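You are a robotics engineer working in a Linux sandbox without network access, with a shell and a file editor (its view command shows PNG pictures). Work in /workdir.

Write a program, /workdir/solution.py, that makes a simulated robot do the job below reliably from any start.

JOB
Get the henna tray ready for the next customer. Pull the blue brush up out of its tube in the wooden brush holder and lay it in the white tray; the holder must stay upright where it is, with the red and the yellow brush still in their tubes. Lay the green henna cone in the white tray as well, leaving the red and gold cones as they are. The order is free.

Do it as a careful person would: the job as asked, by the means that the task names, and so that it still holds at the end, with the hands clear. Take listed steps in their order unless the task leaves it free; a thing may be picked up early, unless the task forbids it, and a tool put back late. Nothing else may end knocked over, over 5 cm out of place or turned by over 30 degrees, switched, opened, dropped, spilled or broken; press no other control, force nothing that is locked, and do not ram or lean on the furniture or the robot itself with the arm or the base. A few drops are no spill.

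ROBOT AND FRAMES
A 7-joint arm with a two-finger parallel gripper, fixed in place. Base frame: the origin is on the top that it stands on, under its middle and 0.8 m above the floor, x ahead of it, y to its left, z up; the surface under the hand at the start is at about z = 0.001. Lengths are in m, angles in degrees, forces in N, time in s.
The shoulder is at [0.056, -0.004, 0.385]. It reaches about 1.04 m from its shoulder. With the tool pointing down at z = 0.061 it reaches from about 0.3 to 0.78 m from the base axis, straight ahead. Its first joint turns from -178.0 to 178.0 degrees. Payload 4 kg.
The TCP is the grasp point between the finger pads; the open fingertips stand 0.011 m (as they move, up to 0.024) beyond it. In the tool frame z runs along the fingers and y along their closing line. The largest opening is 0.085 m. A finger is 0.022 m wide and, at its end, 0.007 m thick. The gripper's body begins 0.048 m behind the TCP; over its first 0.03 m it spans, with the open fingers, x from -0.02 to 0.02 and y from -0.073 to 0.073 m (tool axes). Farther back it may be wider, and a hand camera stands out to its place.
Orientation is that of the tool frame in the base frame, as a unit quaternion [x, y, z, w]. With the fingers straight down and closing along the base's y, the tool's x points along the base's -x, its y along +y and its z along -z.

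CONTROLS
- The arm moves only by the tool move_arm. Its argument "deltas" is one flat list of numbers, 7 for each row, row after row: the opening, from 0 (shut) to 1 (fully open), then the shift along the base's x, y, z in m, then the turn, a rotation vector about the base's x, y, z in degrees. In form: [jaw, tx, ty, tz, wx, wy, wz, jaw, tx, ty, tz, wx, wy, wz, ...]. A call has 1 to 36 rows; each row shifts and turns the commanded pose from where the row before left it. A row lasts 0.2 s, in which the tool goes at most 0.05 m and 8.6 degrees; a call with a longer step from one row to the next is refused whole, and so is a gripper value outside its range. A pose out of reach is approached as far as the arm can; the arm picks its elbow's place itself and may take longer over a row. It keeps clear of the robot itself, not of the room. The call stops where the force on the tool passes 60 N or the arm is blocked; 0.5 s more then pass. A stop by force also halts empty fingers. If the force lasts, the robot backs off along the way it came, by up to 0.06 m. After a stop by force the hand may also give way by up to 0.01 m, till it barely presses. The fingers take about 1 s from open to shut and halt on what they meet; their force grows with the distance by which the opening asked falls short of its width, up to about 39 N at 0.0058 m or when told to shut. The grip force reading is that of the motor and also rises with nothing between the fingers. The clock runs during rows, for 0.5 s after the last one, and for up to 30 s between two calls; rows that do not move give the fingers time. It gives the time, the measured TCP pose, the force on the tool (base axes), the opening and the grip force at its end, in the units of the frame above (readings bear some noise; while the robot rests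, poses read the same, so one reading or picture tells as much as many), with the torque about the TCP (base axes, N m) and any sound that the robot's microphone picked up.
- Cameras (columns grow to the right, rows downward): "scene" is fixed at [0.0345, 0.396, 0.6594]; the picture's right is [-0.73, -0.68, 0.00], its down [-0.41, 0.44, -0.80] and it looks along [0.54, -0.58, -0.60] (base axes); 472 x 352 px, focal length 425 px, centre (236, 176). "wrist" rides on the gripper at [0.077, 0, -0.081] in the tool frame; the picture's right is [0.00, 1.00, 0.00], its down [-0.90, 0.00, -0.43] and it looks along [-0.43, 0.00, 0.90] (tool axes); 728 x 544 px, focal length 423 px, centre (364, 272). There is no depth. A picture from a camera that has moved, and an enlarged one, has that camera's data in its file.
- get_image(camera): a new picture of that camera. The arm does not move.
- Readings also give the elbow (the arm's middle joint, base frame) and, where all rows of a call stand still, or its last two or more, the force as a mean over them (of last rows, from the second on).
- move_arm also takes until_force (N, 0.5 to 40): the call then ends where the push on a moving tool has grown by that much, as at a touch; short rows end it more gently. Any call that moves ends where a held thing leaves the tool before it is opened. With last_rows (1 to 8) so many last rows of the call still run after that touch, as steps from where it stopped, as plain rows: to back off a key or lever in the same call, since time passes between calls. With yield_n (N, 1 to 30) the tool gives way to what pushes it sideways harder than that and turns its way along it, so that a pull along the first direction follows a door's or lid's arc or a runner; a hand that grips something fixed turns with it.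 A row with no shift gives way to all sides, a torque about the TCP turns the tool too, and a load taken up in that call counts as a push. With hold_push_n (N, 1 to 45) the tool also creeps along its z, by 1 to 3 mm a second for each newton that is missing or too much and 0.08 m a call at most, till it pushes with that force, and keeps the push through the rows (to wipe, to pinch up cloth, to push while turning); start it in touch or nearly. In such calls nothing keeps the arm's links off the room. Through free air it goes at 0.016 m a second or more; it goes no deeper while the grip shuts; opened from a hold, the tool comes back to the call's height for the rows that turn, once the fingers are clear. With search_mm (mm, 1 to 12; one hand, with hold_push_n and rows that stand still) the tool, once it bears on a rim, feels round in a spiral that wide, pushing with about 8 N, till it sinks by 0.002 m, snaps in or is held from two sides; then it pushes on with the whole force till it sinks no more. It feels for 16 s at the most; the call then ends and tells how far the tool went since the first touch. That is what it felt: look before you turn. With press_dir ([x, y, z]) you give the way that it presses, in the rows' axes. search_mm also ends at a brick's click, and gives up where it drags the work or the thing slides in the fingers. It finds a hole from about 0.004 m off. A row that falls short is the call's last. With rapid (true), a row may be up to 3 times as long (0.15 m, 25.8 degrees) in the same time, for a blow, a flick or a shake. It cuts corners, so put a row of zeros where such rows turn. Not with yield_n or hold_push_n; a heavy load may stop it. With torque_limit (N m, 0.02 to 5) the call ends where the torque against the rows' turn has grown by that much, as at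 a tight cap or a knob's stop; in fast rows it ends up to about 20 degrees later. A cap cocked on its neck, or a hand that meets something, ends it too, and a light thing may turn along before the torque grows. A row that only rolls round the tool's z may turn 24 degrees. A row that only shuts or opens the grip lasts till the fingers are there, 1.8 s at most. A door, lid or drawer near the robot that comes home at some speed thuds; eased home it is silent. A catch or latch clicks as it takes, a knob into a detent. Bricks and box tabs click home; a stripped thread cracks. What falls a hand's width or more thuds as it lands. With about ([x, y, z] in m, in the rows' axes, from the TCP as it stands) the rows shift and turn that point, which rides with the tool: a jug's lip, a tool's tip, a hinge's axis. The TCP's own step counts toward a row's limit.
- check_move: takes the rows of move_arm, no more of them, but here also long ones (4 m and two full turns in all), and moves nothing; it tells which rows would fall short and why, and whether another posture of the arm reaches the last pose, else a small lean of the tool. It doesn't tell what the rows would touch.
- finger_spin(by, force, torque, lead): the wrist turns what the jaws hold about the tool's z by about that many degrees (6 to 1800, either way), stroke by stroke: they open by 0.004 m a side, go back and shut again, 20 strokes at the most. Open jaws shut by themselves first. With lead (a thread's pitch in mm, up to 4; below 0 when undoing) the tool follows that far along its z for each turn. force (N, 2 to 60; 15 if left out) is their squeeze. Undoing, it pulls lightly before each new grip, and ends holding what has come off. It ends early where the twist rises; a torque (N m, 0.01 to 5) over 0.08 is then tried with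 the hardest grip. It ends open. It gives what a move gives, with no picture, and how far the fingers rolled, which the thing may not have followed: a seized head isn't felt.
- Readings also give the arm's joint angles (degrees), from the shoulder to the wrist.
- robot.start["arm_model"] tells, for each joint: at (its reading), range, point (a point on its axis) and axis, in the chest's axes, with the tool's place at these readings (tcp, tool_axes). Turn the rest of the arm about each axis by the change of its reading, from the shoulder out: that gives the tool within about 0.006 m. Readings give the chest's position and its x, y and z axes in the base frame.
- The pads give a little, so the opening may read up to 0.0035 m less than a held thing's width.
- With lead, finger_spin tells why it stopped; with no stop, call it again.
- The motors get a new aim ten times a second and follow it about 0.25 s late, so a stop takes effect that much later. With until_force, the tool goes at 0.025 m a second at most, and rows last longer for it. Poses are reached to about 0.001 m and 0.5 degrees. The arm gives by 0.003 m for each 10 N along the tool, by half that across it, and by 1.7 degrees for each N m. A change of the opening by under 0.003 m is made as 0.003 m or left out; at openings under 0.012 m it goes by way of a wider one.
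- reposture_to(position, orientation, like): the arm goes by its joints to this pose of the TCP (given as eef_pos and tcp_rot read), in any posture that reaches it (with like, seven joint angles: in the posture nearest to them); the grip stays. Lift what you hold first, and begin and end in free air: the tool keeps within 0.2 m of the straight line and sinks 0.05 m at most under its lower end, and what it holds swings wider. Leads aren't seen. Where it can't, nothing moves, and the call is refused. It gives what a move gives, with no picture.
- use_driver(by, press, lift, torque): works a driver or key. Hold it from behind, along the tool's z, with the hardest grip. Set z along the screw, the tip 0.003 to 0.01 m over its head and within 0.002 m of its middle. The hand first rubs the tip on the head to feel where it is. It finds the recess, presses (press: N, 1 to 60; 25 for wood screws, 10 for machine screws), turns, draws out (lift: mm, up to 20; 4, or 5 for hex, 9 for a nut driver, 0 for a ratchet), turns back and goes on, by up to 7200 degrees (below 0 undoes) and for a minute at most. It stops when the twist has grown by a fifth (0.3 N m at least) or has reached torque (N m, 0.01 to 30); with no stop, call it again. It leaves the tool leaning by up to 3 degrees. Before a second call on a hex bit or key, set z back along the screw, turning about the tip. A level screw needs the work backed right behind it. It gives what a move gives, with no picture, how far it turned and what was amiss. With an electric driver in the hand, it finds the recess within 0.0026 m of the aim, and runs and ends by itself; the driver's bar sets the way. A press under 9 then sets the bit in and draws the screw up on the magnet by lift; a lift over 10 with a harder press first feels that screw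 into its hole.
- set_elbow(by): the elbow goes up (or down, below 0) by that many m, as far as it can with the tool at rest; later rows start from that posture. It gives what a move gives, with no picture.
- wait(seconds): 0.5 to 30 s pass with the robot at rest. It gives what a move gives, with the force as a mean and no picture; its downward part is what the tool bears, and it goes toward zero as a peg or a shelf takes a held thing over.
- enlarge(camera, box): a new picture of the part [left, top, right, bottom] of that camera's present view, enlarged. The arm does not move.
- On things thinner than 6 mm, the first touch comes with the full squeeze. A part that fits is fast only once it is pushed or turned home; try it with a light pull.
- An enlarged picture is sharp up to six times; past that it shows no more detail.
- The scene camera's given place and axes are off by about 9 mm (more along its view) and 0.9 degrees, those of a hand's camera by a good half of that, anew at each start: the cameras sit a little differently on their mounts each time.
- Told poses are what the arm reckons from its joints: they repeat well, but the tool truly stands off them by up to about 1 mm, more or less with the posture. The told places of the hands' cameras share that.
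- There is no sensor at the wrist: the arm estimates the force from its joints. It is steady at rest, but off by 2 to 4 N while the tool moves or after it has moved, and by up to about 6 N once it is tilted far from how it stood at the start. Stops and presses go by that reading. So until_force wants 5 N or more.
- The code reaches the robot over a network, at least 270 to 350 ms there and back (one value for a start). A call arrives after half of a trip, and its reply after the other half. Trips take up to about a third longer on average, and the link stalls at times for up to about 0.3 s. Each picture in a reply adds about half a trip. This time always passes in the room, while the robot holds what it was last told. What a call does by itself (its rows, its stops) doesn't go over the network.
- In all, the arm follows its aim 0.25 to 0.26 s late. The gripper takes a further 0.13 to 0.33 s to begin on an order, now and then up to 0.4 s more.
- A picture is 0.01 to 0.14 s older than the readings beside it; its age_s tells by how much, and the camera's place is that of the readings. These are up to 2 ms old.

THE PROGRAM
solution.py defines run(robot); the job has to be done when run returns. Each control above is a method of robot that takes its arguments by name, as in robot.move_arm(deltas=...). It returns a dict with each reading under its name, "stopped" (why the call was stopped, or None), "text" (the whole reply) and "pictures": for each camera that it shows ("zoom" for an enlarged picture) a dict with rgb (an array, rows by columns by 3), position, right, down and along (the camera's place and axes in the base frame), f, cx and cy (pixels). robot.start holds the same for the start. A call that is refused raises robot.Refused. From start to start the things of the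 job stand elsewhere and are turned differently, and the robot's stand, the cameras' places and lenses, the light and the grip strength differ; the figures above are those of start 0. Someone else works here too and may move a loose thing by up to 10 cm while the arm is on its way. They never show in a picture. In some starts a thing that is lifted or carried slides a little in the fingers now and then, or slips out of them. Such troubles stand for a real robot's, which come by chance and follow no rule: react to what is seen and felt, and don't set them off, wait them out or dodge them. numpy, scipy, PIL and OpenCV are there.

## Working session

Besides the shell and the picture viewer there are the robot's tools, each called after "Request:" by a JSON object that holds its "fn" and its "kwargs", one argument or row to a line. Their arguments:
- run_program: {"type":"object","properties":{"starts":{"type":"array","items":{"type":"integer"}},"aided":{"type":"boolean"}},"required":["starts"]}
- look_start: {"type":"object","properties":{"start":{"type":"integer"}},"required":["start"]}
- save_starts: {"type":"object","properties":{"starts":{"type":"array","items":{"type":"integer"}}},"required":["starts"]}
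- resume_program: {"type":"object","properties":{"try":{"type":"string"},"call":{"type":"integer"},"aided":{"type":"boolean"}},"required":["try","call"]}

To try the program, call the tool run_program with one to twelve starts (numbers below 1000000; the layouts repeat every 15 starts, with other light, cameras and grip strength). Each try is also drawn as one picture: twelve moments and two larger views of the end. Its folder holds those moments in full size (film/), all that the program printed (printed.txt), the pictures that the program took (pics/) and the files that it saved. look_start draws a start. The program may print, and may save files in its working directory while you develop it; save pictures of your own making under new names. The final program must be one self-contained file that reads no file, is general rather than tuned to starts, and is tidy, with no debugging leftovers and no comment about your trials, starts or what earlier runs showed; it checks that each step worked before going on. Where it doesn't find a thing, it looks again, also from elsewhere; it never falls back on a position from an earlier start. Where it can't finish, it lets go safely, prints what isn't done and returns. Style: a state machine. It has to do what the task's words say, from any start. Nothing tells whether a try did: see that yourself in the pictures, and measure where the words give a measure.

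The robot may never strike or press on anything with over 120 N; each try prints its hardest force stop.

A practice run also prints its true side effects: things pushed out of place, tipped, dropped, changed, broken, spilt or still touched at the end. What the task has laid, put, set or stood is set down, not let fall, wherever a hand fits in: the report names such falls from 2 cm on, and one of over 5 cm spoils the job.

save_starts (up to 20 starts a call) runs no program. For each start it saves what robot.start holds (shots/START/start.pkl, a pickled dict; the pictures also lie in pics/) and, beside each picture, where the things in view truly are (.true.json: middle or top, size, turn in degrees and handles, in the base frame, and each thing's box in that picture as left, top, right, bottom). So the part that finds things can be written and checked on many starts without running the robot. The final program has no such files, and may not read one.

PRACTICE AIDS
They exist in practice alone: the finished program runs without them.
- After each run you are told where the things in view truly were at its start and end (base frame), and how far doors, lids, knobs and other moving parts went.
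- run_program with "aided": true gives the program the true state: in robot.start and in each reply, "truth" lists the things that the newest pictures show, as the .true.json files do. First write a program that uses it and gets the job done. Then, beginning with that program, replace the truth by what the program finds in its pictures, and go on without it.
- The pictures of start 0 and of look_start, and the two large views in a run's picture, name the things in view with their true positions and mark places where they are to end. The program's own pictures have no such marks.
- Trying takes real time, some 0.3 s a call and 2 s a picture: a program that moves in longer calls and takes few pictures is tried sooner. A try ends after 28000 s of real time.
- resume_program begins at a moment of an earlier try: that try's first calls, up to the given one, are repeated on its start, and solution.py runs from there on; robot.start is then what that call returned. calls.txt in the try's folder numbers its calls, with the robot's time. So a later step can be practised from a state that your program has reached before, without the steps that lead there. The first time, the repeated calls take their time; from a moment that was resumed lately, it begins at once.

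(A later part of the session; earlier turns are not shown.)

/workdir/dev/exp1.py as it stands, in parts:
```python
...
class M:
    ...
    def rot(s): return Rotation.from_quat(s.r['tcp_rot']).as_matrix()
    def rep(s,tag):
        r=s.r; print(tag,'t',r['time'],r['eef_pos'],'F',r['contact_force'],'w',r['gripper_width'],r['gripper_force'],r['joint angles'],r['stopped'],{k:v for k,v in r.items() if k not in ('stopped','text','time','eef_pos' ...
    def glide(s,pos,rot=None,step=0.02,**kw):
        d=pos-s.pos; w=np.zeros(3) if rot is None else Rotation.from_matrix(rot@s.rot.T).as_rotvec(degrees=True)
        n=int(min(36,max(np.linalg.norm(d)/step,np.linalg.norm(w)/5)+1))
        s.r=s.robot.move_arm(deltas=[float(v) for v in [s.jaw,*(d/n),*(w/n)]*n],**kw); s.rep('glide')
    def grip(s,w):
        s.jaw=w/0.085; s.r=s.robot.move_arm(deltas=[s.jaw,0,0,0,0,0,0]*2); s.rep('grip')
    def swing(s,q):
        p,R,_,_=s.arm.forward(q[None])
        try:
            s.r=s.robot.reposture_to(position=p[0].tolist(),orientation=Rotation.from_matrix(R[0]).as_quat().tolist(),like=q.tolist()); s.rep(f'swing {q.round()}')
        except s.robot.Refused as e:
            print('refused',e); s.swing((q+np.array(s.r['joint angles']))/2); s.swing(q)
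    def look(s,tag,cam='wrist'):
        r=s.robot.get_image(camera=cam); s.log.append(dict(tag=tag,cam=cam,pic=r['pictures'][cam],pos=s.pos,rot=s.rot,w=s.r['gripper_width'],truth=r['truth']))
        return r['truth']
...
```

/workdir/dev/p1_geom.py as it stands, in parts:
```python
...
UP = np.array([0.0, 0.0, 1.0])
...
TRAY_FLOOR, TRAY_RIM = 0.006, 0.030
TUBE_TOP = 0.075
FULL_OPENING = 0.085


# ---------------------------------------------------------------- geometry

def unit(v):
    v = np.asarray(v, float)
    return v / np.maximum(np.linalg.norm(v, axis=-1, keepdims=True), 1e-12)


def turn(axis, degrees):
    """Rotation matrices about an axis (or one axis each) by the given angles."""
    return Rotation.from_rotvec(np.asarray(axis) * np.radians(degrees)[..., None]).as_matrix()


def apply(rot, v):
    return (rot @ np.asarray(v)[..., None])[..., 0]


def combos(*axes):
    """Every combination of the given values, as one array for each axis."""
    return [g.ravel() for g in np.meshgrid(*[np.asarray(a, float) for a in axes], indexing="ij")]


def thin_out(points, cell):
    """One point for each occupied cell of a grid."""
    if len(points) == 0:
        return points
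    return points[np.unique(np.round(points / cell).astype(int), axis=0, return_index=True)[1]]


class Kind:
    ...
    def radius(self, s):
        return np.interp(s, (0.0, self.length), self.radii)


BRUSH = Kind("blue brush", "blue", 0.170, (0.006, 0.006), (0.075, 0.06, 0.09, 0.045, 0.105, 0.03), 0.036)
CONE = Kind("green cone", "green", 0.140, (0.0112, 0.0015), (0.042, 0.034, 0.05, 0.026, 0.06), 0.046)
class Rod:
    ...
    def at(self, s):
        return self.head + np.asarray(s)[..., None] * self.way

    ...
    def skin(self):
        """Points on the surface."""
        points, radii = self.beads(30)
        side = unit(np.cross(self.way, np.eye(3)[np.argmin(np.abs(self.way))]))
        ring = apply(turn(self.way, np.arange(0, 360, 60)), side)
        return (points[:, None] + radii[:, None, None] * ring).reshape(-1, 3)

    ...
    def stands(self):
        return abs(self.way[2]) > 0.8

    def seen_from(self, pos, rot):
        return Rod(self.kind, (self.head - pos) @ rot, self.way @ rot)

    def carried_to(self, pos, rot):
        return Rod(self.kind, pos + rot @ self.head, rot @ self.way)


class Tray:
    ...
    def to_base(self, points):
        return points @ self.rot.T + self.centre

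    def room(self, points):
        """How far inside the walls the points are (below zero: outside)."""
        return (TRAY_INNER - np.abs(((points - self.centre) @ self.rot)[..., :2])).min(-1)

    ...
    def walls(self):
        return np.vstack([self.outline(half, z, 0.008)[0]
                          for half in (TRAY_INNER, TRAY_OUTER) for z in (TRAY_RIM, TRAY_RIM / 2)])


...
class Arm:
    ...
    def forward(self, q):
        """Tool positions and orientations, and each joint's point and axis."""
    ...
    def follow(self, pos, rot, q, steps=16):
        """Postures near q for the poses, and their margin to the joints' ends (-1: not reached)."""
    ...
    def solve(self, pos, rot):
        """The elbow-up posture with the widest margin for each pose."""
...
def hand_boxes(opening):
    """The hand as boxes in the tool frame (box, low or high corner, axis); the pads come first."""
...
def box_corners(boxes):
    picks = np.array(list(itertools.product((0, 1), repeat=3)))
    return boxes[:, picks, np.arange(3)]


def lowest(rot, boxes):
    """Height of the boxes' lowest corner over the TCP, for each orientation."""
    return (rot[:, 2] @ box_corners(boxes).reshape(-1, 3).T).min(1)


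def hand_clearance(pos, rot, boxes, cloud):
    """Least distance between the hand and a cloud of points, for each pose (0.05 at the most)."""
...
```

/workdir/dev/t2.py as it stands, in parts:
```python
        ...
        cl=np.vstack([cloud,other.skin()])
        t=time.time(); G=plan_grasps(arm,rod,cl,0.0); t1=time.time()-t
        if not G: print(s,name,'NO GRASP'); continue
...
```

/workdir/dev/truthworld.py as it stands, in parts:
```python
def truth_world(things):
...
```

View /workdir/runs/003_start9/film.png

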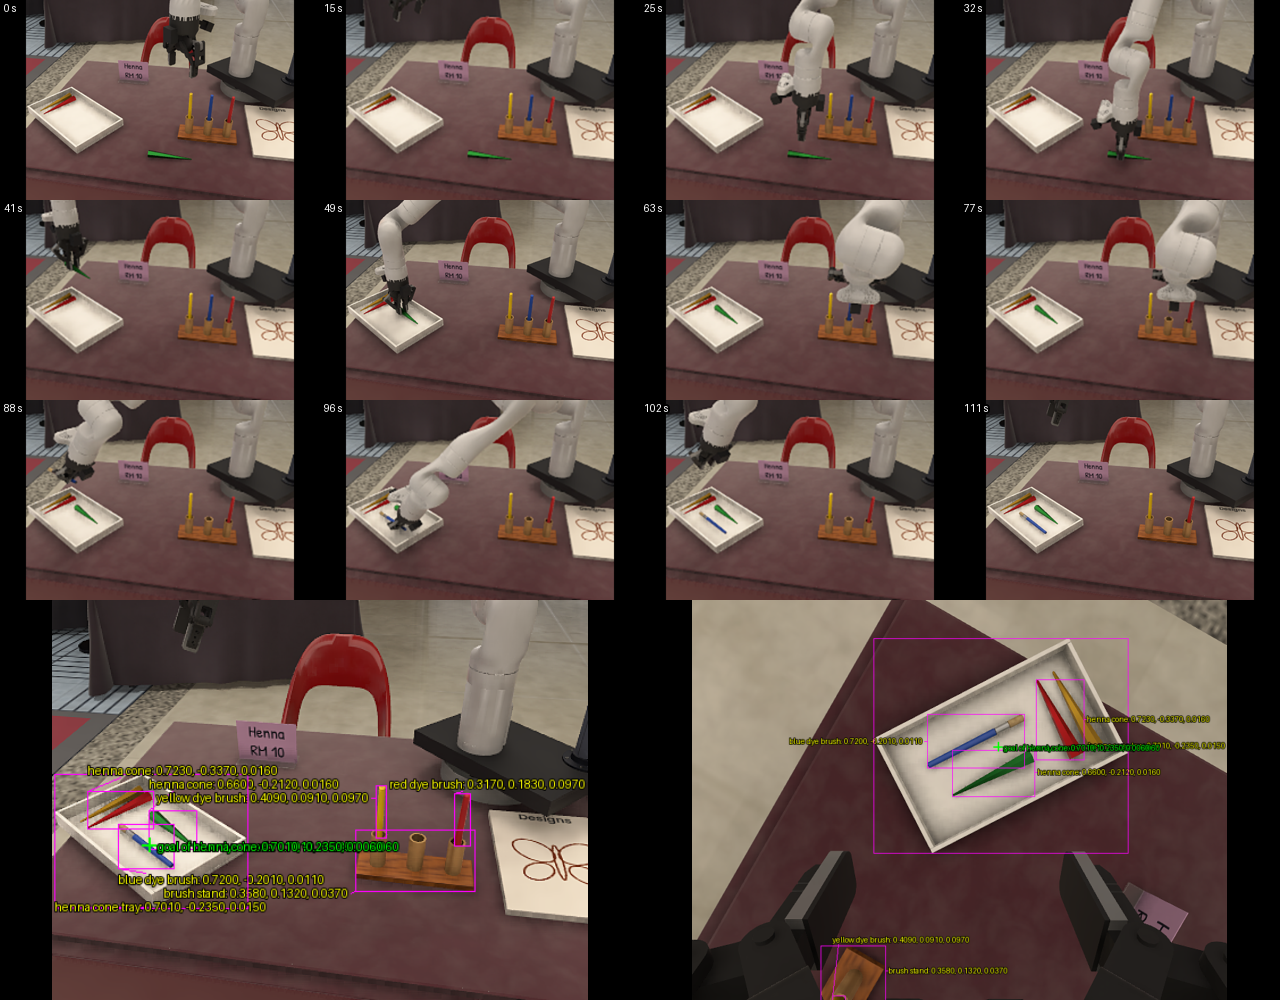

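```bash
cd /workdir && cat > dev/sheet.py <<'E'
import pickle,sys,numpy as np,cv2
log=pickle.load(open(sys.argv[1]+'/log.pkl','rb'))
pat=sys.argv[2:] 
ims=[]
for e in log:
    if pat and not any(p in e['tag'] for p in pat): continue
    im=cv2.resize(e['pic']['rgb'][:,:,::-1],(400,300),interpolation=cv2.INTER_AREA)
    cv2.putText(im,e['tag'],(4,16),0,0.55,(0,255,255),2); ims.append(im)
while len(ims)%4: ims.append(0*ims[0])
cv2.imwrite('dev/sheet.png',np.vstack([np.hstack(ims[i:i+4]) for i in range(0,len(ims),4)]))
E
python3 dev/sheet.py runs/003_start9 survey entry "shut" " up" "brush over" "brush carried"
```

```text
(no output)
```

View /workdir/dev/sheet.png

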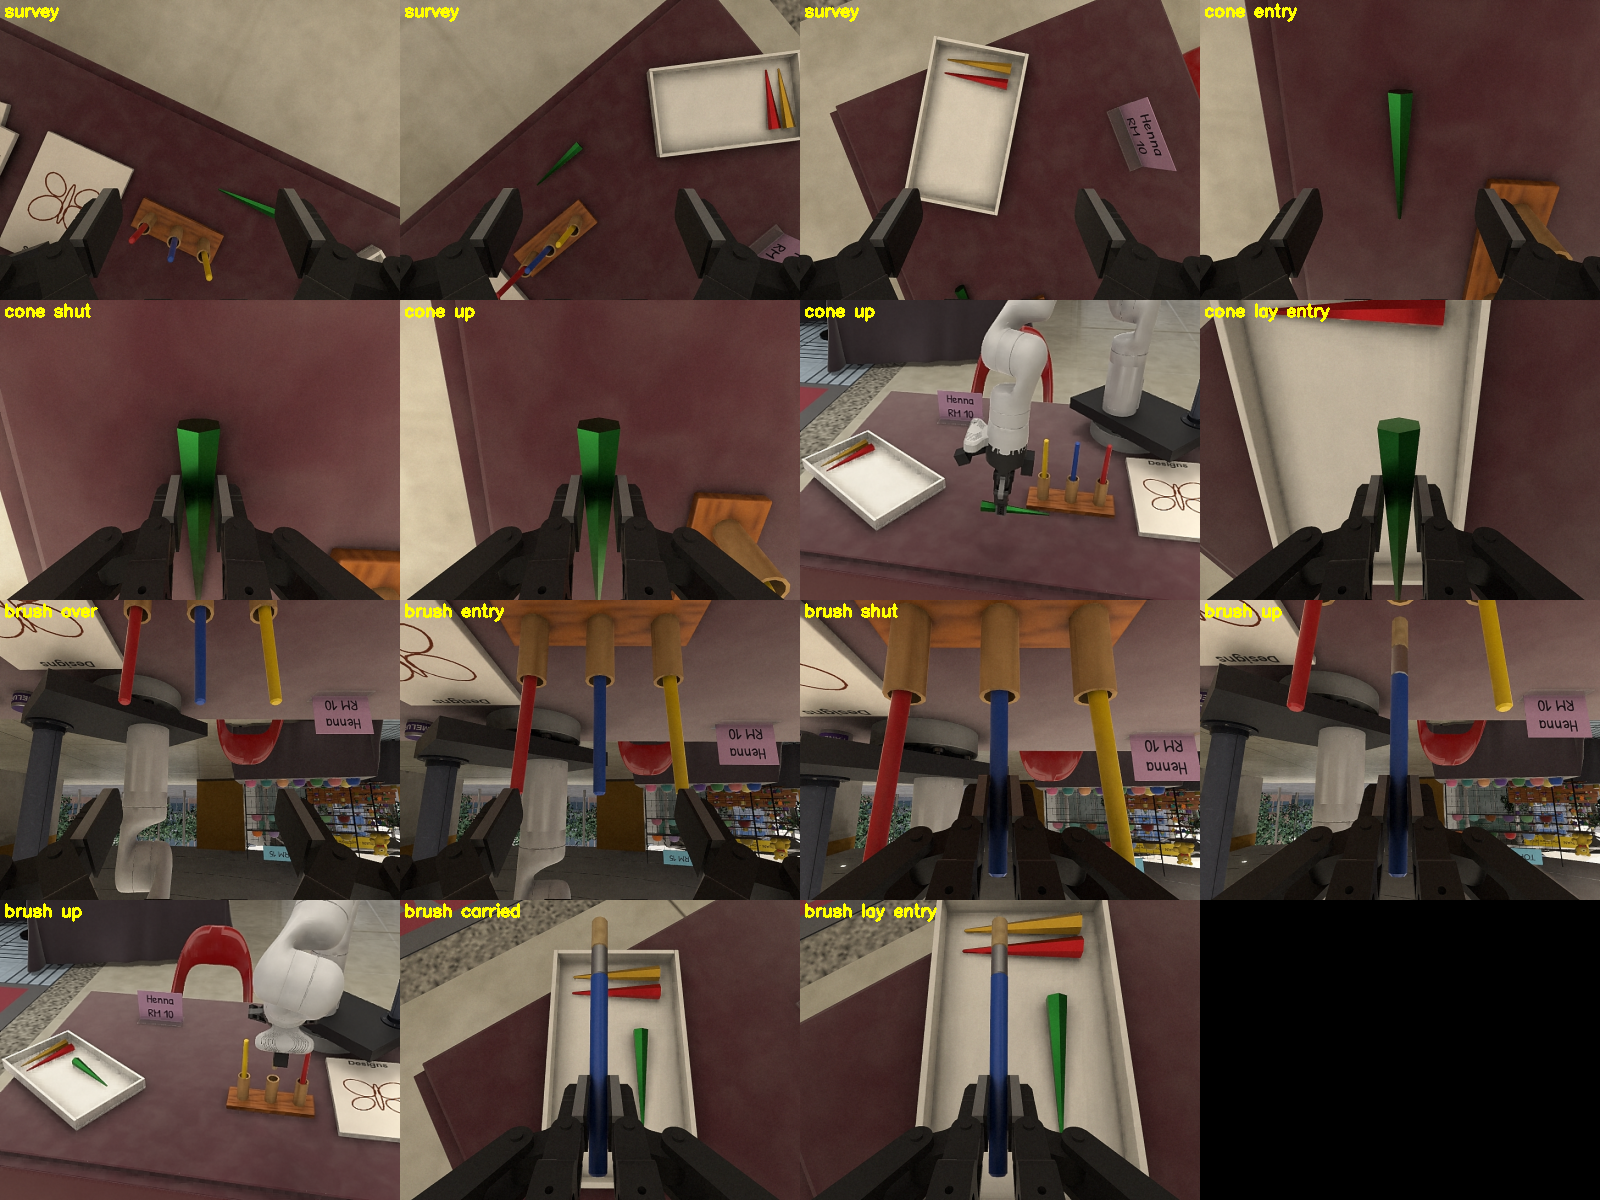

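```bash
cd /workdir && sed -n 40,52p runs/003_start9/calls.txt && cat > dev/exp2.py <<'E'

def run(robot):
    if 'arm_model' not in robot.start: print('no arm model')
    s0=pickle.load(open('/workdir/shots/9/start.pkl','rb')) if 'arm_model' not in robot.start else robot.start
    class R_: 
        start=s0
    m=M(R_); m.robot=robot; m.r=robot.start; m.jaw=0.0
    def show():
        tr=m.look('x'); print('   ',[(t['name'],t.get('centre',t.get('top')),t.get('tilt'),t.get('foot_top_z'),t['yaw']) for t in tr if t['name'] in ('blue dye brush','henna cone tray')])
    y=m.rot[:,1]; y=unit(y*[1,1,0])
    for sg in (1,-1):
        R=turn(y,22.*sg)@m.rot
        if R[2,2]<m.rot[2,2]: break
    m.glide(np.array([0.707,-0.15,0.11]),R); show()
    for z in (0.085,0.07,0.055,0.045,0.0345):
        m.glide(np.array([0.707,-0.15,z]),R,until_force=8); show()
    m.look('x','scene')
    m.grip(0.026); show()
    m.glide(m.pos+UP*0.1); show()
E
cat dev/p1_geom.py dev/p3_plan.py dev/truthworld.py dev/exp1.py dev/exp2.py > solution.py
```

```text
40 71.8 s get_image
41 73.8 s move_arm
42 74.1 s get_image
43 77.2 s move_arm
44 77.5 s get_image
45 78.0 s get_image
46 80.3 s move_arm
47 88.0 s reposture_to
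48 88.4 s get_image
49 90.5 s move_arm
50 90.9 s get_image
51 95.6 s move_arm
52 95.9 s get_image
```

Request:
{"fn": "resume_program", "kwargs": {
  "try": "003_start9",
  "call": 46,
  "aided": true
}}

```text
start 9: the program ran to its end; ended at 101 s after 17 calls; force stops 0; side effects: none; picture: runs/004_start9/film.png
truly, at the start (base frame, m): blue dye brush middle [0.363, 0.137, 0.097], turned -45.0 degrees; henna cone tray top [0.701, -0.235, 0.006], turned 102.0 degrees; henna cone middle [0.528, 0.14, 0.01], turned -132.0 degrees; red dye brush middle [0.317, 0.183, 0.097], turned -45.0 degrees; yellow dye brush middle [0.409, 0.091, 0.097], turned -45.0 degrees; brush stand middle [0.358, 0.132, 0.037], turned -45.0 degrees
truly, at the end (base frame, m): blue dye brush middle [0.628, -0.069, 0.023], turned -10.0 degrees; henna cone tray top [0.72, -0.279, 0.006], turned 99.0 degrees; henna cone middle [0.68, -0.252, 0.016], turned -172.0 degrees; red dye brush middle [0.322, 0.179, 0.097], turned -14.0 degrees; yellow dye brush middle [0.411, 0.089, 0.097], turned -8.0 degrees; brush stand middle [0.36, 0.132, 0.037], turned -46.0 degrees; henna cone tray middle [0.72, -0.279, 0.015], turned 99.0 degrees; henna cone middle [0.736, -0.38, 0.016], turned 98.0 degrees; henna cone middle [0.74, -0.411, 0.016], turned 100.0 degrees; price stand middle [0.365, -0.356, 0.05], turned 135.0 degrees
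 0.7, 0.0] w 0.0112 20.9 [-1.3, 90.1, 12.7, 1.4, 11.1, 108.7, 50.4] None {'out of reach, approached as far as the arm can': 'row 1 (row 1: joint 4 at its end (1 is at the shoulder); short by 0.01 m and 0.0 degrees)', "joints allow a turn about the tool's z of": [220.0, -120.0]}
    [('blue dye brush', [0.695, -0.125, 0.069], 44, [0.002, 0.135], -30.0), ('henna cone tray', [0.72, -0.278, 0.006], None, None, 99.0), ('henna cone tray', [0.72, -0.278, 0.015], 0, [0.0, 0.03], 99.0)]
glide t 93.6 [0.6866, -0.1346, 0.1003] F [-1.1, 2.4, -1.2] w 0.0112 21.1 [-1.5, 90.7, 12.6, 1.2, 11.0, 108.0, 50.5] None {'out of reach, approached as far as the arm can': 'row 1 (row 1: joint 4 at its end (1 is at the shoulder); short by 0.009 m and 0.0 degrees)', "joints allow a turn about the tool's z of": [220.0, -120.0]}
    [('blue dye brush', [0.697, -0.125, 0.063], 49, [0.0, 0.125], -29.0), ('henna cone tray', [0.72, -0.278, 0.006], None, None, 99.0), ('henna cone tray', [0.72, -0.278, 0.015], 0, [0.0, 0.03], 99.0)]
glide t 95.6 [0.6879, -0.1371, 0.0924] F [-1.0, 1.6, 0.2] w 0.0112 20.9 [-1.8, 91.2, 12.7, 1.2, 10.8, 107.1, 50.6] None {'out of reach, approached as far as the arm can': 'row 1 (row 1: joint 4 at its end (1 is at the shoulder); short by 0.009 m and 0.0 degrees)', "joints allow a turn about the tool's z of": [220.0, -120.0]}
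    [('blue dye brush', [0.699, -0.126, 0.057], 55, [0.002, 0.112], -28.0), ('henna cone tray', [0.72, -0.279, 0.006], None, None, 99.0), ('henna cone tray', [0.72, -0.279, 0.015], 0, [0.0, 0.03], 99.0)]
grip t 98.3 [0.6881, -0.1371, 0.0916] F [0.1, 0.7, -0.2] w 0.0262 0.1 [-1.7, 91.3, 12.7, 1.2, 10.8, 107.1, 50.6] None {'mean force': [-0.09, 0.83, -0.05], "joints allow a turn about the tool's z of": [220.0, -120.0]}
    [('blue dye brush', [0.628, -0.069, 0.023], 78, [-0.001, 0.048], -10.0), ('henna cone tray', [0.72, -0.279, 0.006], None, None, 99.0), ('henna cone tray', [0.72, -0.279, 0.015], 0, [0.0, 0.03], 99.0)]
glide t 100.7 [0.6871, -0.1371, 0.1743] F [-0.7, -1.0, -1.3] w 0.0262 0.0 [-1.7, 84.6, 13.9, 1.7, 10.6, 112.6, 53.3] None {'out of reach, approached as far as the arm can': 'row 5 (row 5: joint 4 at its end (1 is at the shoulder); short by 0.018 m and 0.0 degrees)', "joints allow a turn about the tool's z of": [230.0, -120.0]}
    [('blue dye brush', [0.628, -0.069, 0.023], 78, [-0.001, 0.048], -10.0), ('henna cone tray', [0.72, -0.279, 0.006], None, None, 99.0), ('henna cone tray', [0.72, -0.279, 0.015], 0, [0.0, 0.03], 99.0)]
```

Request:
{"fn": "resume_program", "kwargs": {
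  "try": "003_start9",
  "call": 48,
  "aided": true
}}

```text
start 9: the program ran to its end; ended at 106 s after 17 calls; force stops 0; side effects: none; picture: runs/005_start9/film.png
truly, at the start (base frame, m): blue dye brush middle [0.363, 0.137, 0.097], turned -45.0 degrees; henna cone tray top [0.701, -0.235, 0.006], turned 102.0 degrees; henna cone middle [0.528, 0.14, 0.01], turned -132.0 degrees; red dye brush middle [0.317, 0.183, 0.097], turned -45.0 degrees; yellow dye brush middle [0.409, 0.091, 0.097], turned -45.0 degrees; brush stand middle [0.358, 0.132, 0.037], turned -45.0 degrees
truly, at the end (base frame, m): blue dye brush middle [0.719, -0.196, 0.011], turned -168.0 degrees; henna cone tray top [0.701, -0.235, 0.006], turned 102.0 degrees; henna cone middle [0.66, -0.212, 0.016], turned -168.0 degrees; red dye brush middle [0.317, 0.183, 0.097], turned -45.0 degrees; yellow dye brush middle [0.409, 0.091, 0.097], turned -45.0 degrees; brush stand middle [0.358, 0.132, 0.037], turned -45.0 degrees; henna cone tray middle [0.701, -0.235, 0.015], turned 102.0 degrees; henna cone middle [0.723, -0.337, 0.016], turned 101.0 degrees; henna cone middle [0.729, -0.367, 0.016], turned 103.0 degrees; price stand middle [0.365, -0.356, 0.05], turned 135.0 degrees
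ay', [0.701, -0.235, 0.006], None, None, 102.0), ('henna cone tray', [0.701, -0.235, 0.015], 0, [0.0, 0.03], 102.0)]
glide t 94.9 [0.7066, -0.1501, 0.0694] F [0.5, 1.4, 0.3] w 0.0109 20.8 [-0.6, 65.6, 9.5, 63.6, 13.4, 46.5, -82.3] None {"joints allow a turn about the tool's z of": [130.0, -280.0]}
    [('blue dye brush', [0.717, -0.196, 0.039], 71, [0.006, 0.073], -168.0), ('henna cone tray', [0.701, -0.235, 0.006], None, None, 102.0), ('henna cone tray', [0.701, -0.235, 0.015], 0, [0.0, 0.03], 102.0)]
glide t 96.8 [0.7077, -0.1493, 0.0556] F [1.8, 0.9, -1.1] w 0.0109 21.1 [-0.4, 67.1, 9.7, 62.9, 13.2, 45.9, -83.0] None {"joints allow a turn about the tool's z of": [130.0, -280.0]}
    [('blue dye brush', [0.718, -0.197, 0.029], 78, [0.005, 0.053], -168.0), ('henna cone tray', [0.701, -0.235, 0.006], None, None, 102.0), ('henna cone tray', [0.701, -0.235, 0.015], 0, [0.0, 0.03], 102.0)]
glide t 98.6 [0.707, -0.151, 0.0453] F [0.9, 1.1, -0.2] w 0.0109 20.7 [-0.8, 67.7, 9.5, 63.5, 13.1, 44.1, -82.5] None {"joints allow a turn about the tool's z of": [130.0, -280.0]}
    [('blue dye brush', [0.718, -0.198, 0.022], 83, [0.006, 0.038], -168.0), ('henna cone tray', [0.701, -0.235, 0.006], None, None, 102.0), ('henna cone tray', [0.701, -0.235, 0.015], 0, [0.0, 0.03], 102.0)]
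glide t 100.4 [0.7072, -0.1489, 0.0346] F [1.4, 0.7, -1.6] w 0.0109 21.1 [-0.2, 69.1, 10.1, 62.7, 13.0, 44.2, -83.6] None {"joints allow a turn about the tool's z of": [130.0, -280.0]}
    [('blue dye brush', [0.717, -0.197, 0.014], 88, [0.005, 0.022], -168.0), ('henna cone tray', [0.701, -0.235, 0.006], None, None, 102.0), ('henna cone tray', [0.701, -0.235, 0.015], 0, [0.0, 0.03], 102.0)]
grip t 103.0 [0.7072, -0.1491, 0.0347] F [1.3, 0.7, -1.8] w 0.0255 0.1 [-0.2, 69.1, 10.0, 62.7, 13.0, 44.2, -83.6] None {'mean force': [1.32, 0.7, -1.88], "joints allow a turn about the tool's z of": [130.0, -280.0]}
    [('blue dye brush', [0.719, -0.196, 0.011], 91, [0.002, 0.02], -168.0), ('henna cone tray', [0.701, -0.235, 0.006], None, None, 102.0), ('henna cone tray', [0.701, -0.235, 0.015], 0, [0.0, 0.03], 102.0)]
glide t 105.5 [0.7061, -0.1494, 0.1347] F [0.5, 0.5, -0.6] w 0.0255 0.0 [-0.3, 59.7, 9.9, 63.2, 12.2, 52.5, -80.1] None {"joints allow a turn about the tool's z of": [130.0, -280.0]}
    [('blue dye brush', [0.719, -0.196, 0.011], 91, [0.002, 0.02], -168.0), ('henna cone tray', [0.701, -0.235, 0.006], None, None, 102.0), ('henna cone tray', [0.701, -0.235, 0.015], 0, [0.0, 0.03], 102.0)]
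```

```bash
cd /workdir && sed -e "s/{.*//" $(ls -d runs/*|tail -1)/printed.txt | cut -c1-250
```

```text
glide t 90.7 [0.7071, -0.151, 0.1099] F [0.2, 0.6, -1.2] w 0.0109 21.0 [-0.2, 62.0, 10.6, 63.3, 11.6, 50.2, -80.3] None 
    [('blue dye brush', [0.716, -0.195, 0.075], 64, [0.032, 0.118], -168.0), ('henna cone tray', [0.701, -0.235, 0.006], None, None, 102.0), ('henna cone tray', [0.701, -0.235, 0.015], 0, [0.0, 0.03], 102.0)]
glide t 93.0 [0.7066, -0.1494, 0.0851] F [-0.1, -0.3, 0.0] w 0.0109 20.7 [-0.6, 64.1, 9.2, 63.7, 13.5, 47.9, -81.9] None 
    [('blue dye brush', [0.716, -0.194, 0.05], 64, [0.007, 0.094], -168.0), ('henna cone tray', [0.701, -0.235, 0.006], None, None, 102.0), ('henna cone tray', [0.701, -0.235, 0.015], 0, [0.0, 0.03], 102.0)]
glide t 94.9 [0.7066, -0.1501, 0.0694] F [0.5, 1.4, 0.3] w 0.0109 20.8 [-0.6, 65.6, 9.5, 63.6, 13.4, 46.5, -82.3] None 
    [('blue dye brush', [0.717, -0.196, 0.039], 71, [0.006, 0.073], -168.0), ('henna cone tray', [0.701, -0.235, 0.006], None, None, 102.0), ('henna cone tray', [0.701, -0.235, 0.015], 0, [0.0, 0.03], 102.0)]
glide t 96.8 [0.7077, -0.1493, 0.0556] F [1.8, 0.9, -1.1] w 0.0109 21.1 [-0.4, 67.1, 9.7, 62.9, 13.2, 45.9, -83.0] None 
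    [('blue dye brush', [0.718, -0.197, 0.029], 78, [0.005, 0.053], -168.0), ('henna cone tray', [0.701, -0.235, 0.006], None, None, 102.0), ('henna cone tray', [0.701, -0.235, 0.015], 0, [0.0, 0.03], 102.0)]
glide t 98.6 [0.707, -0.151, 0.0453] F [0.9, 1.1, -0.2] w 0.0109 20.7 [-0.8, 67.7, 9.5, 63.5, 13.1, 44.1, -82.5] None 
    [('blue dye brush', [0.718, -0.198, 0.022], 83, [0.006, 0.038], -168.0), ('henna cone tray', [0.701, -0.235, 0.006], None, None, 102.0), ('henna cone tray', [0.701, -0.235, 0.015], 0, [0.0, 0.03], 102.0)]
glide t 100.4 [0.7072, -0.1489, 0.0346] F [1.4, 0.7, -1.6] w 0.0109 21.1 [-0.2, 69.1, 10.1, 62.7, 13.0, 44.2, -83.6] None 
    [('blue dye brush', [0.717, -0.197, 0.014], 88, [0.005, 0.022], -168.0), ('henna cone tray', [0.701, -0.235, 0.006], None, None, 102.0), ('henna cone tray', [0.701, -0.235, 0.015], 0, [0.0, 0.03], 102.0)]
grip t 103.0 [0.7072, -0.1491, 0.0347] F [1.3, 0.7, -1.8] w 0.0255 0.1 [-0.2, 69.1, 10.0, 62.7, 13.0, 44.2, -83.6] None 
    [('blue dye brush', [0.719, -0.196, 0.011], 91, [0.002, 0.02], -168.0), ('henna cone tray', [0.701, -0.235, 0.006], None, None, 102.0), ('henna cone tray', [0.701, -0.235, 0.015], 0, [0.0, 0.03], 102.0)]
glide t 105.5 [0.7061, -0.1494, 0.1347] F [0.5, 0.5, -0.6] w 0.0255 0.0 [-0.3, 59.7, 9.9, 63.2, 12.2, 52.5, -80.1] None 
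    [('blue dye brush', [0.719, -0.196, 0.011], 91, [0.002, 0.02], -168.0), ('henna cone tray', [0.701, -0.235, 0.006], None, None, 102.0), ('henna cone tray', [0.701, -0.235, 0.015], 0, [0.0, 0.03], 102.0)]
```

```bash
cd /workdir && cat > dev/p3_plan.py <<'E'


# ---------------------------------------------------------------- planning

class Plan:
    """A tool pose to work at, the place to come from and the shift to leave by."""

    def __init__(self, pos, rot, entry, leave, posture, cost):
        self.pos, self.rot, self.entry, self.leave = pos, rot, entry, leave
        self.posture, self.cost = posture, cost    # the posture is the one at the entry


def shortfall(value, wanted):
    """Zero from the wanted value on, growing to one at zero."""
    return np.maximum(0.0, 1.0 - value / wanted) ** 2


def best_plan(arm, pos, rot, entry, leave, cost, crowding, posture=None):
    """The cheapest candidate that the arm reaches (from `posture`, if given), or None.

    crowding(indices) gives an added cost for each, infinite where the hand does not fit.
    """
    stretch = np.max([arm.stretch(p, rot) for p in (pos, entry, pos + leave)], 0)
    cost = np.where(stretch < 1, cost + stretch ** 2, np.inf)
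    order = np.argsort(cost)[:min(np.isfinite(cost).sum(), 6000)]
    best = None
    for first in range(0, len(order), 150):
        picks = order[first:first + 150]
        bound = best.cost if best else np.inf
        if bound < cost[picks[0]] + first / 3000:
            break
        total = cost[picks] + crowding(picks)
        picks, total = picks[total < bound], total[total < bound]
        if len(picks) == 0:
            continue
        if posture is None:
            q, margin = arm.solve(pos[picks], rot[picks])
        else:
            q, margin = arm.follow(pos[picks], rot[picks], np.tile(posture, (len(picks), 1)))
        q_entry, at_entry = arm.follow(entry[picks], rot[picks], q)
        _, at_leave = arm.follow(pos[picks] + leave[picks], rot[picks], q)
        margin = np.min([margin, at_entry, at_leave], 0)
        total = np.where(margin > 4, total + 2 * shortfall(margin, 25.0), np.inf)
        if posture is not None:
            total += np.abs(q_entry - posture).max(1) / 30
        k = total.argmin()
        if total[k] < bound:
            i = picks[k]
            best = Plan(pos[i], rot[i], entry[i], leave[i], q_entry[k], total[k])
    return best


def grasp_frames(rod, outward, slant, side):
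    """Tool orientations that close across the rod, coming from `outward`, at `slant` to its way."""
    cos, sin = np.cos(np.radians(slant))[:, None], np.sin(np.radians(slant))[:, None]
    z = cos * rod.way - sin * outward
    x = side[:, None] * (sin * rod.way + cos * outward)
    return np.stack([x, np.cross(z, x), z], 2)


def plan_grasp(arm, rod, cloud, ground, posture=None):
    """How to take a rod that stands in its tube, or lies on ground of the given height."""
    kind = rod.kind
    pads = hand_boxes(2 * kind.radii[0])[:2]
    if rod.stands():
        # Held aslant near its top, it can be laid flat with the hand above the tray's walls.
        s, around, slant, side = combos((0.045, 0.035, 0.025), np.arange(0, 360, 7.5),
                                        np.arange(20, 61, 5), (1, -1))
        outward = apply(turn(rod.way, around), unit(np.cross(rod.way, (0.0, 1.0, 0.0))))
        rot = grasp_frames(rod, outward, slant, side)
        pos = rod.at(s) - PAD_DEPTH * rot[:, :, 2]
        cost = ((0.045 - s) / 0.015) ** 2 + ((60 - slant) / 28) ** 2 + (side < 0) * shortfall(slant - 20, 35)
        entry = pos - 0.07 * rot[:, :, 2]
        rise = TUBE_TOP + 0.025 - rod.at(kind.length)[2]
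        leave = np.tile(rise * unit(UP - rod.way), (len(pos), 1))
        wanted_gap = 0.015
    else:
        hold, roll, slant, side = combos(range(len(kind.holds)), np.arange(-40, 41, 10),
                                         np.arange(50, 131, 10), (1, -1))
        s = np.array(kind.holds)[hold.astype(int)]
        outward = apply(turn(rod.way, roll), unit(UP - rod.way * rod.way[2]))
        rot = grasp_frames(rod, outward, slant, side)
        pos = rod.at(s) - PAD_DEPTH * rot[:, :, 2]
        lack = np.maximum(0.0, ground + TIP_GAP - pos[:, 2] - lowest(rot, pads))
        pos = pos + outward * (lack / outward[:, 2])[:, None]
        tips = (outward[:, None] @ rot @ box_corners(pads)[0].T)[:, 0].min(1)
        overlap = ((rod.at(s) - pos) * outward).sum(1) - tips
        cost = 0.25 * hold + (roll / 12) ** 2 + ((slant - 90) / 25) ** 2
        cost[overlap < 0.001] = np.inf
        entry = pos + 0.09 * outward
        leave = np.tile(0.06 * UP, (len(pos), 1))
        wanted_gap = 0.018
    boxes = hand_boxes(kind.opening)
    cost[pos[:, 2] + lowest(rot, boxes[6:]) < ground + 0.012] = np.inf
    cloud = cloud[np.linalg.norm(cloud - rod.middle(), axis=1) < 0.4]
    own = rod.skin()

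    def crowding(picks):
        back = (entry - pos)[picks]
        gap = np.min([hand_clearance(pos[picks] + shift, rot[picks], boxes, cloud)
                      for shift in (0.0, back / 3, back * 2 / 3, leave[picks] / 4)], 0)
        free = hand_clearance(pos[picks], rot[picks], boxes[6:], own) > 0.004
        return np.where((gap > 0.002) & free, 5 * shortfall(gap, wanted_gap), np.inf)

    return best_plan(arm, pos, rot, entry, leave, cost, crowding, posture)


def pinch(held):
    """Where along a held rod the pads have it."""
    return (PAD_DEPTH * UP - held.head) @ held.way


def plan_laying(arm, held, width, tray, cloud, spare, posture=None):
    """How to lay the held rod (given in the tool frame) on a free part of the tray's floor.

    Its lower end lands first and it then tips flat between the pads as the hand goes on down.
    With `spare` it keeps to one side, so that room is left for the next thing.
    """
    kind = held.kind
    radii = np.array(kind.radii)
    s = pinch(held)
    above = unit(np.cross(held.way, (0.0, 1.0, 0.0)))
    above *= -np.sign(above[2])
    in_hand = np.stack([held.way, np.cross(above, held.way), above], 1)
    taper = np.degrees((radii[0] - radii[1]) / kind.length)
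    # Only a long lever tips it with next to no force.
    dips = [d for d in (0, 5, 10, 16, 22, 28, 34, 40, -5, -10, -16, -22, -28)
            if abs(d) <= 10 or (kind.length - s if d > 0 else s) > 0.07]

    yaw, roll, dip = combos(np.arange(0, 360, 15), np.arange(-24, 25, 8), dips)
    heading = turn(UP, yaw + tray.pose[2])
    lying = heading @ turn((1, 0, 0), roll)
    rot = lying @ turn((0, 1, 0), dip + taper) @ in_hand.T
    grip = rot @ held.at(s)
    boxes = hand_boxes(width + RELEASE_GAP)
    height = TRAY_FLOOR - np.minimum(lowest(rot, boxes[:2]) - TIP_GAP, grip[:, 2] - kind.radius(s))
    fall = height + grip[:, 2] - kind.radius(s) - TRAY_FLOOR
    body = height + lowest(rot, boxes[6:]) - TRAY_RIM
    easy_dip = 12 if kind.length - s > 0.11 else 0
    turn_cost = (fall / 0.016) ** 2 + (roll / 18) ** 2 + ((dip - easy_dip) / 22) ** 2 + 3 * shortfall(body, 0.025)
    turn_cost[(fall > 0.03) | (body < -0.01)] = np.inf

    u, v, k = combos(np.arange(-0.135, 0.136, 0.015), np.arange(-0.06, 0.061, 0.012),
                     np.flatnonzero(np.isfinite(turn_cost) & (turn_cost < turn_cost.min() + 5)))
    k = k.astype(int)
    middle = tray.to_base(np.stack([u, v, 0 * u], 1))
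    ends = middle[:, None] + np.array([[-0.5], [0.5]]) * kind.length * heading[k, None, :, 0]
    wall_gap = (tray.room(ends) - radii).min(1)
    middle, k, v, wall_gap = (a[wall_gap > 0.008] for a in (middle, k, v, wall_gap))
    way = heading[k, :, 0]
    gap = np.full(len(k), 0.05)
    inside = thin_out(cloud[tray.room(cloud) > 0.003] * (1, 1, 0), 0.004)
    if len(inside) and len(k):
        beads = middle[:, None] + np.linspace(-0.5, 0.5, 12)[:, None] * kind.length * way[:, None]
        gap = cKDTree(inside).query(beads, distance_upper_bound=0.06)[0].min(1) - radii[0]
    cost = turn_cost[k] + 5 * shortfall(wall_gap, 0.032) + 5 * shortfall(gap, 0.04)
    if spare:
        cost += 0.8 * np.abs(np.sin(np.radians(yaw[k]))) + 1.5 * shortfall(np.abs(v), 0.048)
    cost[gap < 0.006] = np.inf
    pos = middle + (s - kind.length / 2) * way - grip[k]
    pos[:, 2] = height[k]
    lowest_end = (rot[:, 2] @ held.at((0.0, kind.length)).T).min(1)
    entry = pos.copy()
    entry[:, 2] = np.maximum(height + 0.08, TRAY_RIM + 0.04 - lowest_end)[k]
    leave, rot = 0.07 * lying[k, :, 2], rot[k]
    cloud = cloud[np.linalg.norm(cloud - tray.centre, axis=1) < 0.5]

    def crowding(picks):
        gap = np.min([hand_clearance(pos[picks] + shift, rot[picks], boxes, cloud)
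                      for shift in (0.0, 0.02 * UP, leave[picks] / 5)], 0)
        return np.where(gap > 0.004, 4 * shortfall(gap, 0.02), np.inf)

    return best_plan(arm, pos, rot, entry, leave, cost, crowding, posture)


def lowering_path(held, plan):
    """TCP points down to a laying pose, such that the end that lands first need not slide."""
    rod = held.carried_to(plan.pos, plan.rot)
    s = pinch(held)
    end = rod.kind.length if rod.way[2] < 0 else 0.0
    lever = rod.at(end) - rod.at(s)
    rises = np.linspace(plan.entry[2] - plan.pos[2], 0.0, 12)
    drop = np.minimum(rod.at(s)[2] + rises - TRAY_FLOOR - rod.kind.radius(end), -lever[2])
    span = np.sqrt(np.maximum(lever @ lever - drop ** 2, 0.0))
    return plan.pos + rises[:, None] * UP + (span[-1] - span)[:, None] * unit(lever * (1, 1, 0))


def plan_route(arm, start, goal, opening, held, cloud):
    """Postures that lead by the joints to the goal with the hand and its load clear of things."""
    boxes = hand_boxes(opening)
    load = held.beads()[0] if held else np.zeros((1, 3))
    tree = cKDTree(cloud)

    def clearance(route):
        legs = [np.linspace(a, b, int(np.abs(b - a).max() / 2) + 2) for a, b in zip(route, route[1:])]
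        pos, rot, _, _ = arm.forward(np.vstack(legs))
        beads = pos[:, None] + np.einsum("nij,bj->nbi", rot, load)
        over_table = np.minimum(pos[:, 2] + lowest(rot, boxes), beads[..., 2].min(1)) - 0.015
        gap = np.min([hand_clearance(pos, rot, boxes, cloud), over_table, tree.query(beads)[0].min(1) - 0.008], 0)
        # Near either end it may be as tight as that end is.
        reach = np.linalg.norm(pos - pos[[0, -1], None], axis=2)
        wanted = np.minimum(0.04, (gap[[0, -1], None] - 0.004 + 0.25 * reach).min(0))
        return (gap - wanted).min()

    ends = np.array([start, goal])
    pos, rot, _, _ = arm.forward(ends)
    rises = np.array([0.06, 0.12, 0.2])
    raised = [[q] + list(arm.follow(p + rises[:, None] * UP, np.tile(r, (3, 1, 1)), np.tile(q, (3, 1)))[0])
              for q, p, r in zip(ends, pos, rot)]
    routes = []
    for i, j in sorted(itertools.product(range(4), repeat=2), key=lambda ij: sum(ij) + max(ij)):
        routes.append([start] + raised[0][i:i + 1] * (i > 0) + raised[1][j:j + 1] * (j > 0) + [goal])
    high = np.array([(start[0] + goal[0]) / 2, 15.0, 0.0, 85.0, 0.0, 65.0, (start[6] + goal[6]) / 2])
    routes += [[start, raised[0][i], high, raised[1][i], goal] for i in (1, 2, 3)]
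    slack = []
    for route in routes:
        slack.append(clearance(route))
        if slack[-1] >= 0:
            break
    return routes[np.argmax(slack)][1:] if max(slack) > -0.025 else None
E
python3 - <<'E'
s=open('/workdir/dev/p1_geom.py').read()
s=s.replace("FULL_OPENING = 0.085\n","""
FULL_OPENING = 0.085
PAD_DEPTH = 0.011      # how far beyond the TCP a rod's axis is taken
TIP_GAP = 0.002        # left between the fingertips and the ground
RELEASE_GAP = 0.014    # how much the fingers open to let go
""").replace("0.03), 0.036)","0.03), 0.032)")
open('/workdir/dev/p1_geom.py','w').write(s)
E
cat > dev/exp3.py <<'E'

def base_cloud():
    a,z=combos(np.radians(np.arange(0,360,8)),np.arange(0,0.5,0.02)); r=np.where(z<0.11,0.16,0.07)
    return np.stack([0.03+r*np.cos(a),r*np.sin(a),z],1)
def run(robot):
    m=M(robot); arm=m.arm
    p0=robot.start['pictures']['wrist']; Rc=m.rot.T@np.stack([p0['right'],p0['down'],p0['along']],1); tc=m.rot.T@(p0['position']-m.pos)
    def view(cam,target,yaw):
        cam=np.array(cam); al=unit(np.array([*target,0])-cam); ri=unit(np.cross(al,turn(UP,yaw)[:,0]))
        R=np.stack([ri,np.cross(al,ri),al],1)@turn((1,0,0),-8.)@Rc.T
        q,mg=arm.solve((cam-R@tc)[None],R[None]); assert mg[0]>0; return q[0]
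    def travel(q,held,cl):
        route=plan_route(arm,np.array(m.r['joint angles']),q,m.r['gripper_width'],held,np.vstack([cl,base_cloud()])); print('route',len(route))
        for x in route:
            m.swing(x)
            if m.r['stopped']: return False
        return True
    last={}
    def look(tag):
        tr=m.look(tag); seen=set()
        for t in tr:
            k=t['name']+('top' if 'top' in t else '')
            if k in seen: continue
            seen.add(k); v=np.array([*t.get('centre',t.get('top')),t['yaw']/500,t.get('tilt',0)/500])
            if k in last and np.abs(v-last[k]).max()>0.004: print('   CHANGED',tag,k,last[k][:3],'->',v[:3],t['yaw'],t.get('tilt'))
            last[k]=v
        return tr
    allt={}
    def world(tr):
        for n in {t['name'] for t in tr}: allt[n]=[t for t in tr if t['name']==n]
        return truth_world(sum(allt.values(),[]))
    try:
        W=world(robot.start['truth']); m.log.append(dict(tag='start',cam='scene',pic=robot.start['pictures']['scene'],pos=m.pos,rot=m.rot,w=0.085,truth=robot.start['truth']))
        m.glide(m.pos+UP*max(0,0.36-m.pos[2]),step=0.04)
        V=[view(*v) for v in (((0.33,0.2,0.6),(0.45,0.12),70.),((0.42,-0.08,0.62),(0.55,0.0),25.),((0.62,-0.2,0.58),(0.62,-0.08),-35.))]
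        for q in V: m.swing(q); W=world(look('survey'))
        cloud=W['cloud']; rods={'brush':W['brush'],'cone':W['cone']}
        for name in ('cone','brush'):
            for k in range(3):
                rod=W[name]; cl=np.vstack([W['cloud'],(W['brush'] if name=='cone' else rods['cone']).skin()])
                g=plan_grasp(arm,rod,cl,0.0); print('grasp',g.cost,rod.seen_from(g.pos,g.rot).way)
                m.grip(0.085)
                q,_=arm.follow((g.entry-0.08*g.rot[:,2])[None],g.rot[None],g.posture[None]); travel(q[0],None,np.vstack([cl,rod.skin()])); W=world(look(name+' over'))
                if np.linalg.norm(W[name].head-rod.head)>0.004: continue
                m.glide(g.entry,g.rot); W=world(look(name+' entry'))
                if np.linalg.norm(W[name].head-rod.head)>0.004: continue
                break
            m.grip(rod.kind.opening)
            m.glide(g.pos,g.rot,until_force=8)
            m.grip(0); held=rod.seen_from(m.pos,m.rot)
            m.glide(m.pos+g.leave,step=0.01); W=world(look(name+' up'))
            if m.r['stopped'] or m.r['gripper_width']<0.005: print(m.r['text']); m.look('lost','scene'); return
            for k in range(2):
                tray=W['tray']; cl=np.vstack([W['cloud'],(W['brush'] if name=='cone' else rods['cone']).skin()])
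                l=plan_laying(arm,held,m.r['gripper_width'],tray,cl,name=='cone'); print('lay',l.cost)
                if not travel(l.posture,held,cl): print(m.r['text']); look('lost'); m.look('lost','scene'); return
                W=world(look(name+' lay entry'))
                if np.abs(W['tray'].pose-tray.pose).max()<0.004: break
            path=np.vstack([m.pos,lowering_path(held,l)[1:]])
            m.r=robot.move_arm(deltas=[float(x) for d in np.diff(path,axis=0) for x in (0,*d,0,0,0)],until_force=10); m.rep('lower'); look(name+' lay')
            m.grip(m.r['gripper_width']+RELEASE_GAP)
            m.glide(m.pos+l.leave); W=world(look(name+' left'))
            rods[name]=W['cone']
        m.grip(0.085); travel(V[2],None,cl); look('end')
    finally:
        pickle.dump(m.log,open('log.pkl','wb'))
E
cat dev/p1_geom.py dev/p3_plan.py dev/truthworld.py dev/exp1.py dev/exp3.py > solution.py
cd dev && sed -i -e 's/G=plan_grasps(arm,rod,cl,0.0)/G=[plan_grasp(arm,rod,cl,0.0)]/; s/L=plan_layings(\(.*\)); t2/L=[plan_laying(\1)]; t2/' t2.py && python3 t2.py | grep brush
```

```text
0 brush 0.6s c=1.48 slant=55 side=-1 s=0.039 gap=0.009 [ -63.   62.  -62.  131. -132.   -4. -145.] | 0.6s c=1.66 z=[ 0.039 -0.008] tilt=21 [ 2. 73.  8. 35. 12. 64. 87.]
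1 brush 0.6s c=1.56 slant=25 side=1 s=0.035 gap=0.015 [50. 40. -0. 94. 29. 59. 68.] | 0.4s c=1.74 z=[ 0.046 -0.034] tilt=37 [ 19.  64.  18.  64.  27.  46. -93.]
2 brush 0.7s c=1.56 slant=25 side=1 s=0.035 gap=0.015 [  2.  46. -12.  82.  -9.  72. -54.] | 0.4s c=1.40 z=[ 0.046 -0.034] tilt=37 [-34.  71. -14.  47. -28.  57.  92.]
3 brush 0.7s c=1.22 slant=40 side=1 s=0.037 gap=0.010 [ 43.  61.   9.  65.  -1. 101.  10.] | 0.6s c=0.79 z=[ 0.037 -0.01 ] tilt=34 [-39.  65. -25.  69. -12.  57. 112.]
4 brush 0.7s c=1.55 slant=55 side=-1 s=0.039 gap=0.009 [ -62.   61.  -61.  131. -132.   -3. -145.] | 0.5s c=0.67 z=[ 0.036 -0.011] tilt=19 [ -33.   53.   -1.   83.  -26.   36. -101.]
5 brush 0.8s c=1.56 slant=25 side=1 s=0.035 gap=0.015 [  0.  48. -12.  78.  -8.  75. -53.] | 0.4s c=1.65 z=[ 0.046 -0.034] tilt=37 [ 11.  56.  21.  86.  33.  15. -76.]
6 brush 0.8s c=1.56 slant=25 side=1 s=0.035 gap=0.015 [  1.  47. -12.  81.  -8.  73. -54.] | 0.4s c=1.88 z=[ 0.046 -0.034] tilt=37 [-43.  58. -25.  85. -28.  27.  91.]
7 brush 0.7s c=1.56 slant=25 side=1 s=0.035 gap=0.015 [  5.  44. -13.  87. -10.  68. -56.] | 0.4s c=1.95 z=[ 0.042 -0.022] tilt=43 [ 19.  62.  37.  90.  27.  15. -91.]
8 brush 0.5s c=0.87 slant=45 side=1 s=0.037 gap=0.011 [ 40.  63.  12.  68.   2. 101.  16.] | 0.5s c=1.50 z=[ 0.037 -0.01 ] tilt=29 [-29.  75.  -9.  36. -22.  65.  88.]
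9 brush 0.6s c=1.10 slant=40 side=1 s=0.037 gap=0.010 [39. 60. 12. 68.  1. 98. 16.] | 0.5s c=0.66 z=[ 0.037 -0.01 ] tilt=34 [ 10.  64.  19.  68.  23.  46. -96.]
10 brush 0.6s c=0.88 slant=45 side=1 s=0.037 gap=0.011 [ 40.  63.  12.  67.   2. 101.  16.] | 0.5s c=1.06 z=[ 0.041 -0.023] tilt=23 [-42.  72. -38.  48.  27.  89. 149.]
11 brush 0.6s c=1.56 slant=25 side=1 s=0.035 gap=0.015 [ 11.  51. -12.  70. -11.  76. -62.] | 0.4s c=2.10 z=[ 0.046 -0.034] tilt=37 [ 16.  76.  25.  34.  13.  75. -98.]
12 brush 0.7s c=1.56 slant=25 side=1 s=0.035 gap=0.015 [ 15.  39. -13.  98. -15.  59. -63.] | 0.4s c=1.68 z=[ 0.046 -0.034] tilt=37 [   9.   74.   27.   42.   11.   73. -103.]
13 brush 0.7s c=1.56 slant=25 side=1 s=0.035 gap=0.015 [ 13.  40. -13.  96. -14.  61. -62.] | 0.4s c=2.14 z=[ 0.05  -0.045] tilt=31 [  4.  65.  14.  55.  21.  59. -93.]
14 brush 0.6s c=1.37 slant=35 side=1 s=0.036 gap=0.010 [50. 58. -2. 67. -3. 97. -6.] | 0.6s c=1.87 z=[ 0.049 -0.046] tilt=21 [  -0.   69.   35.   46.  -21.   90. -144.]
```

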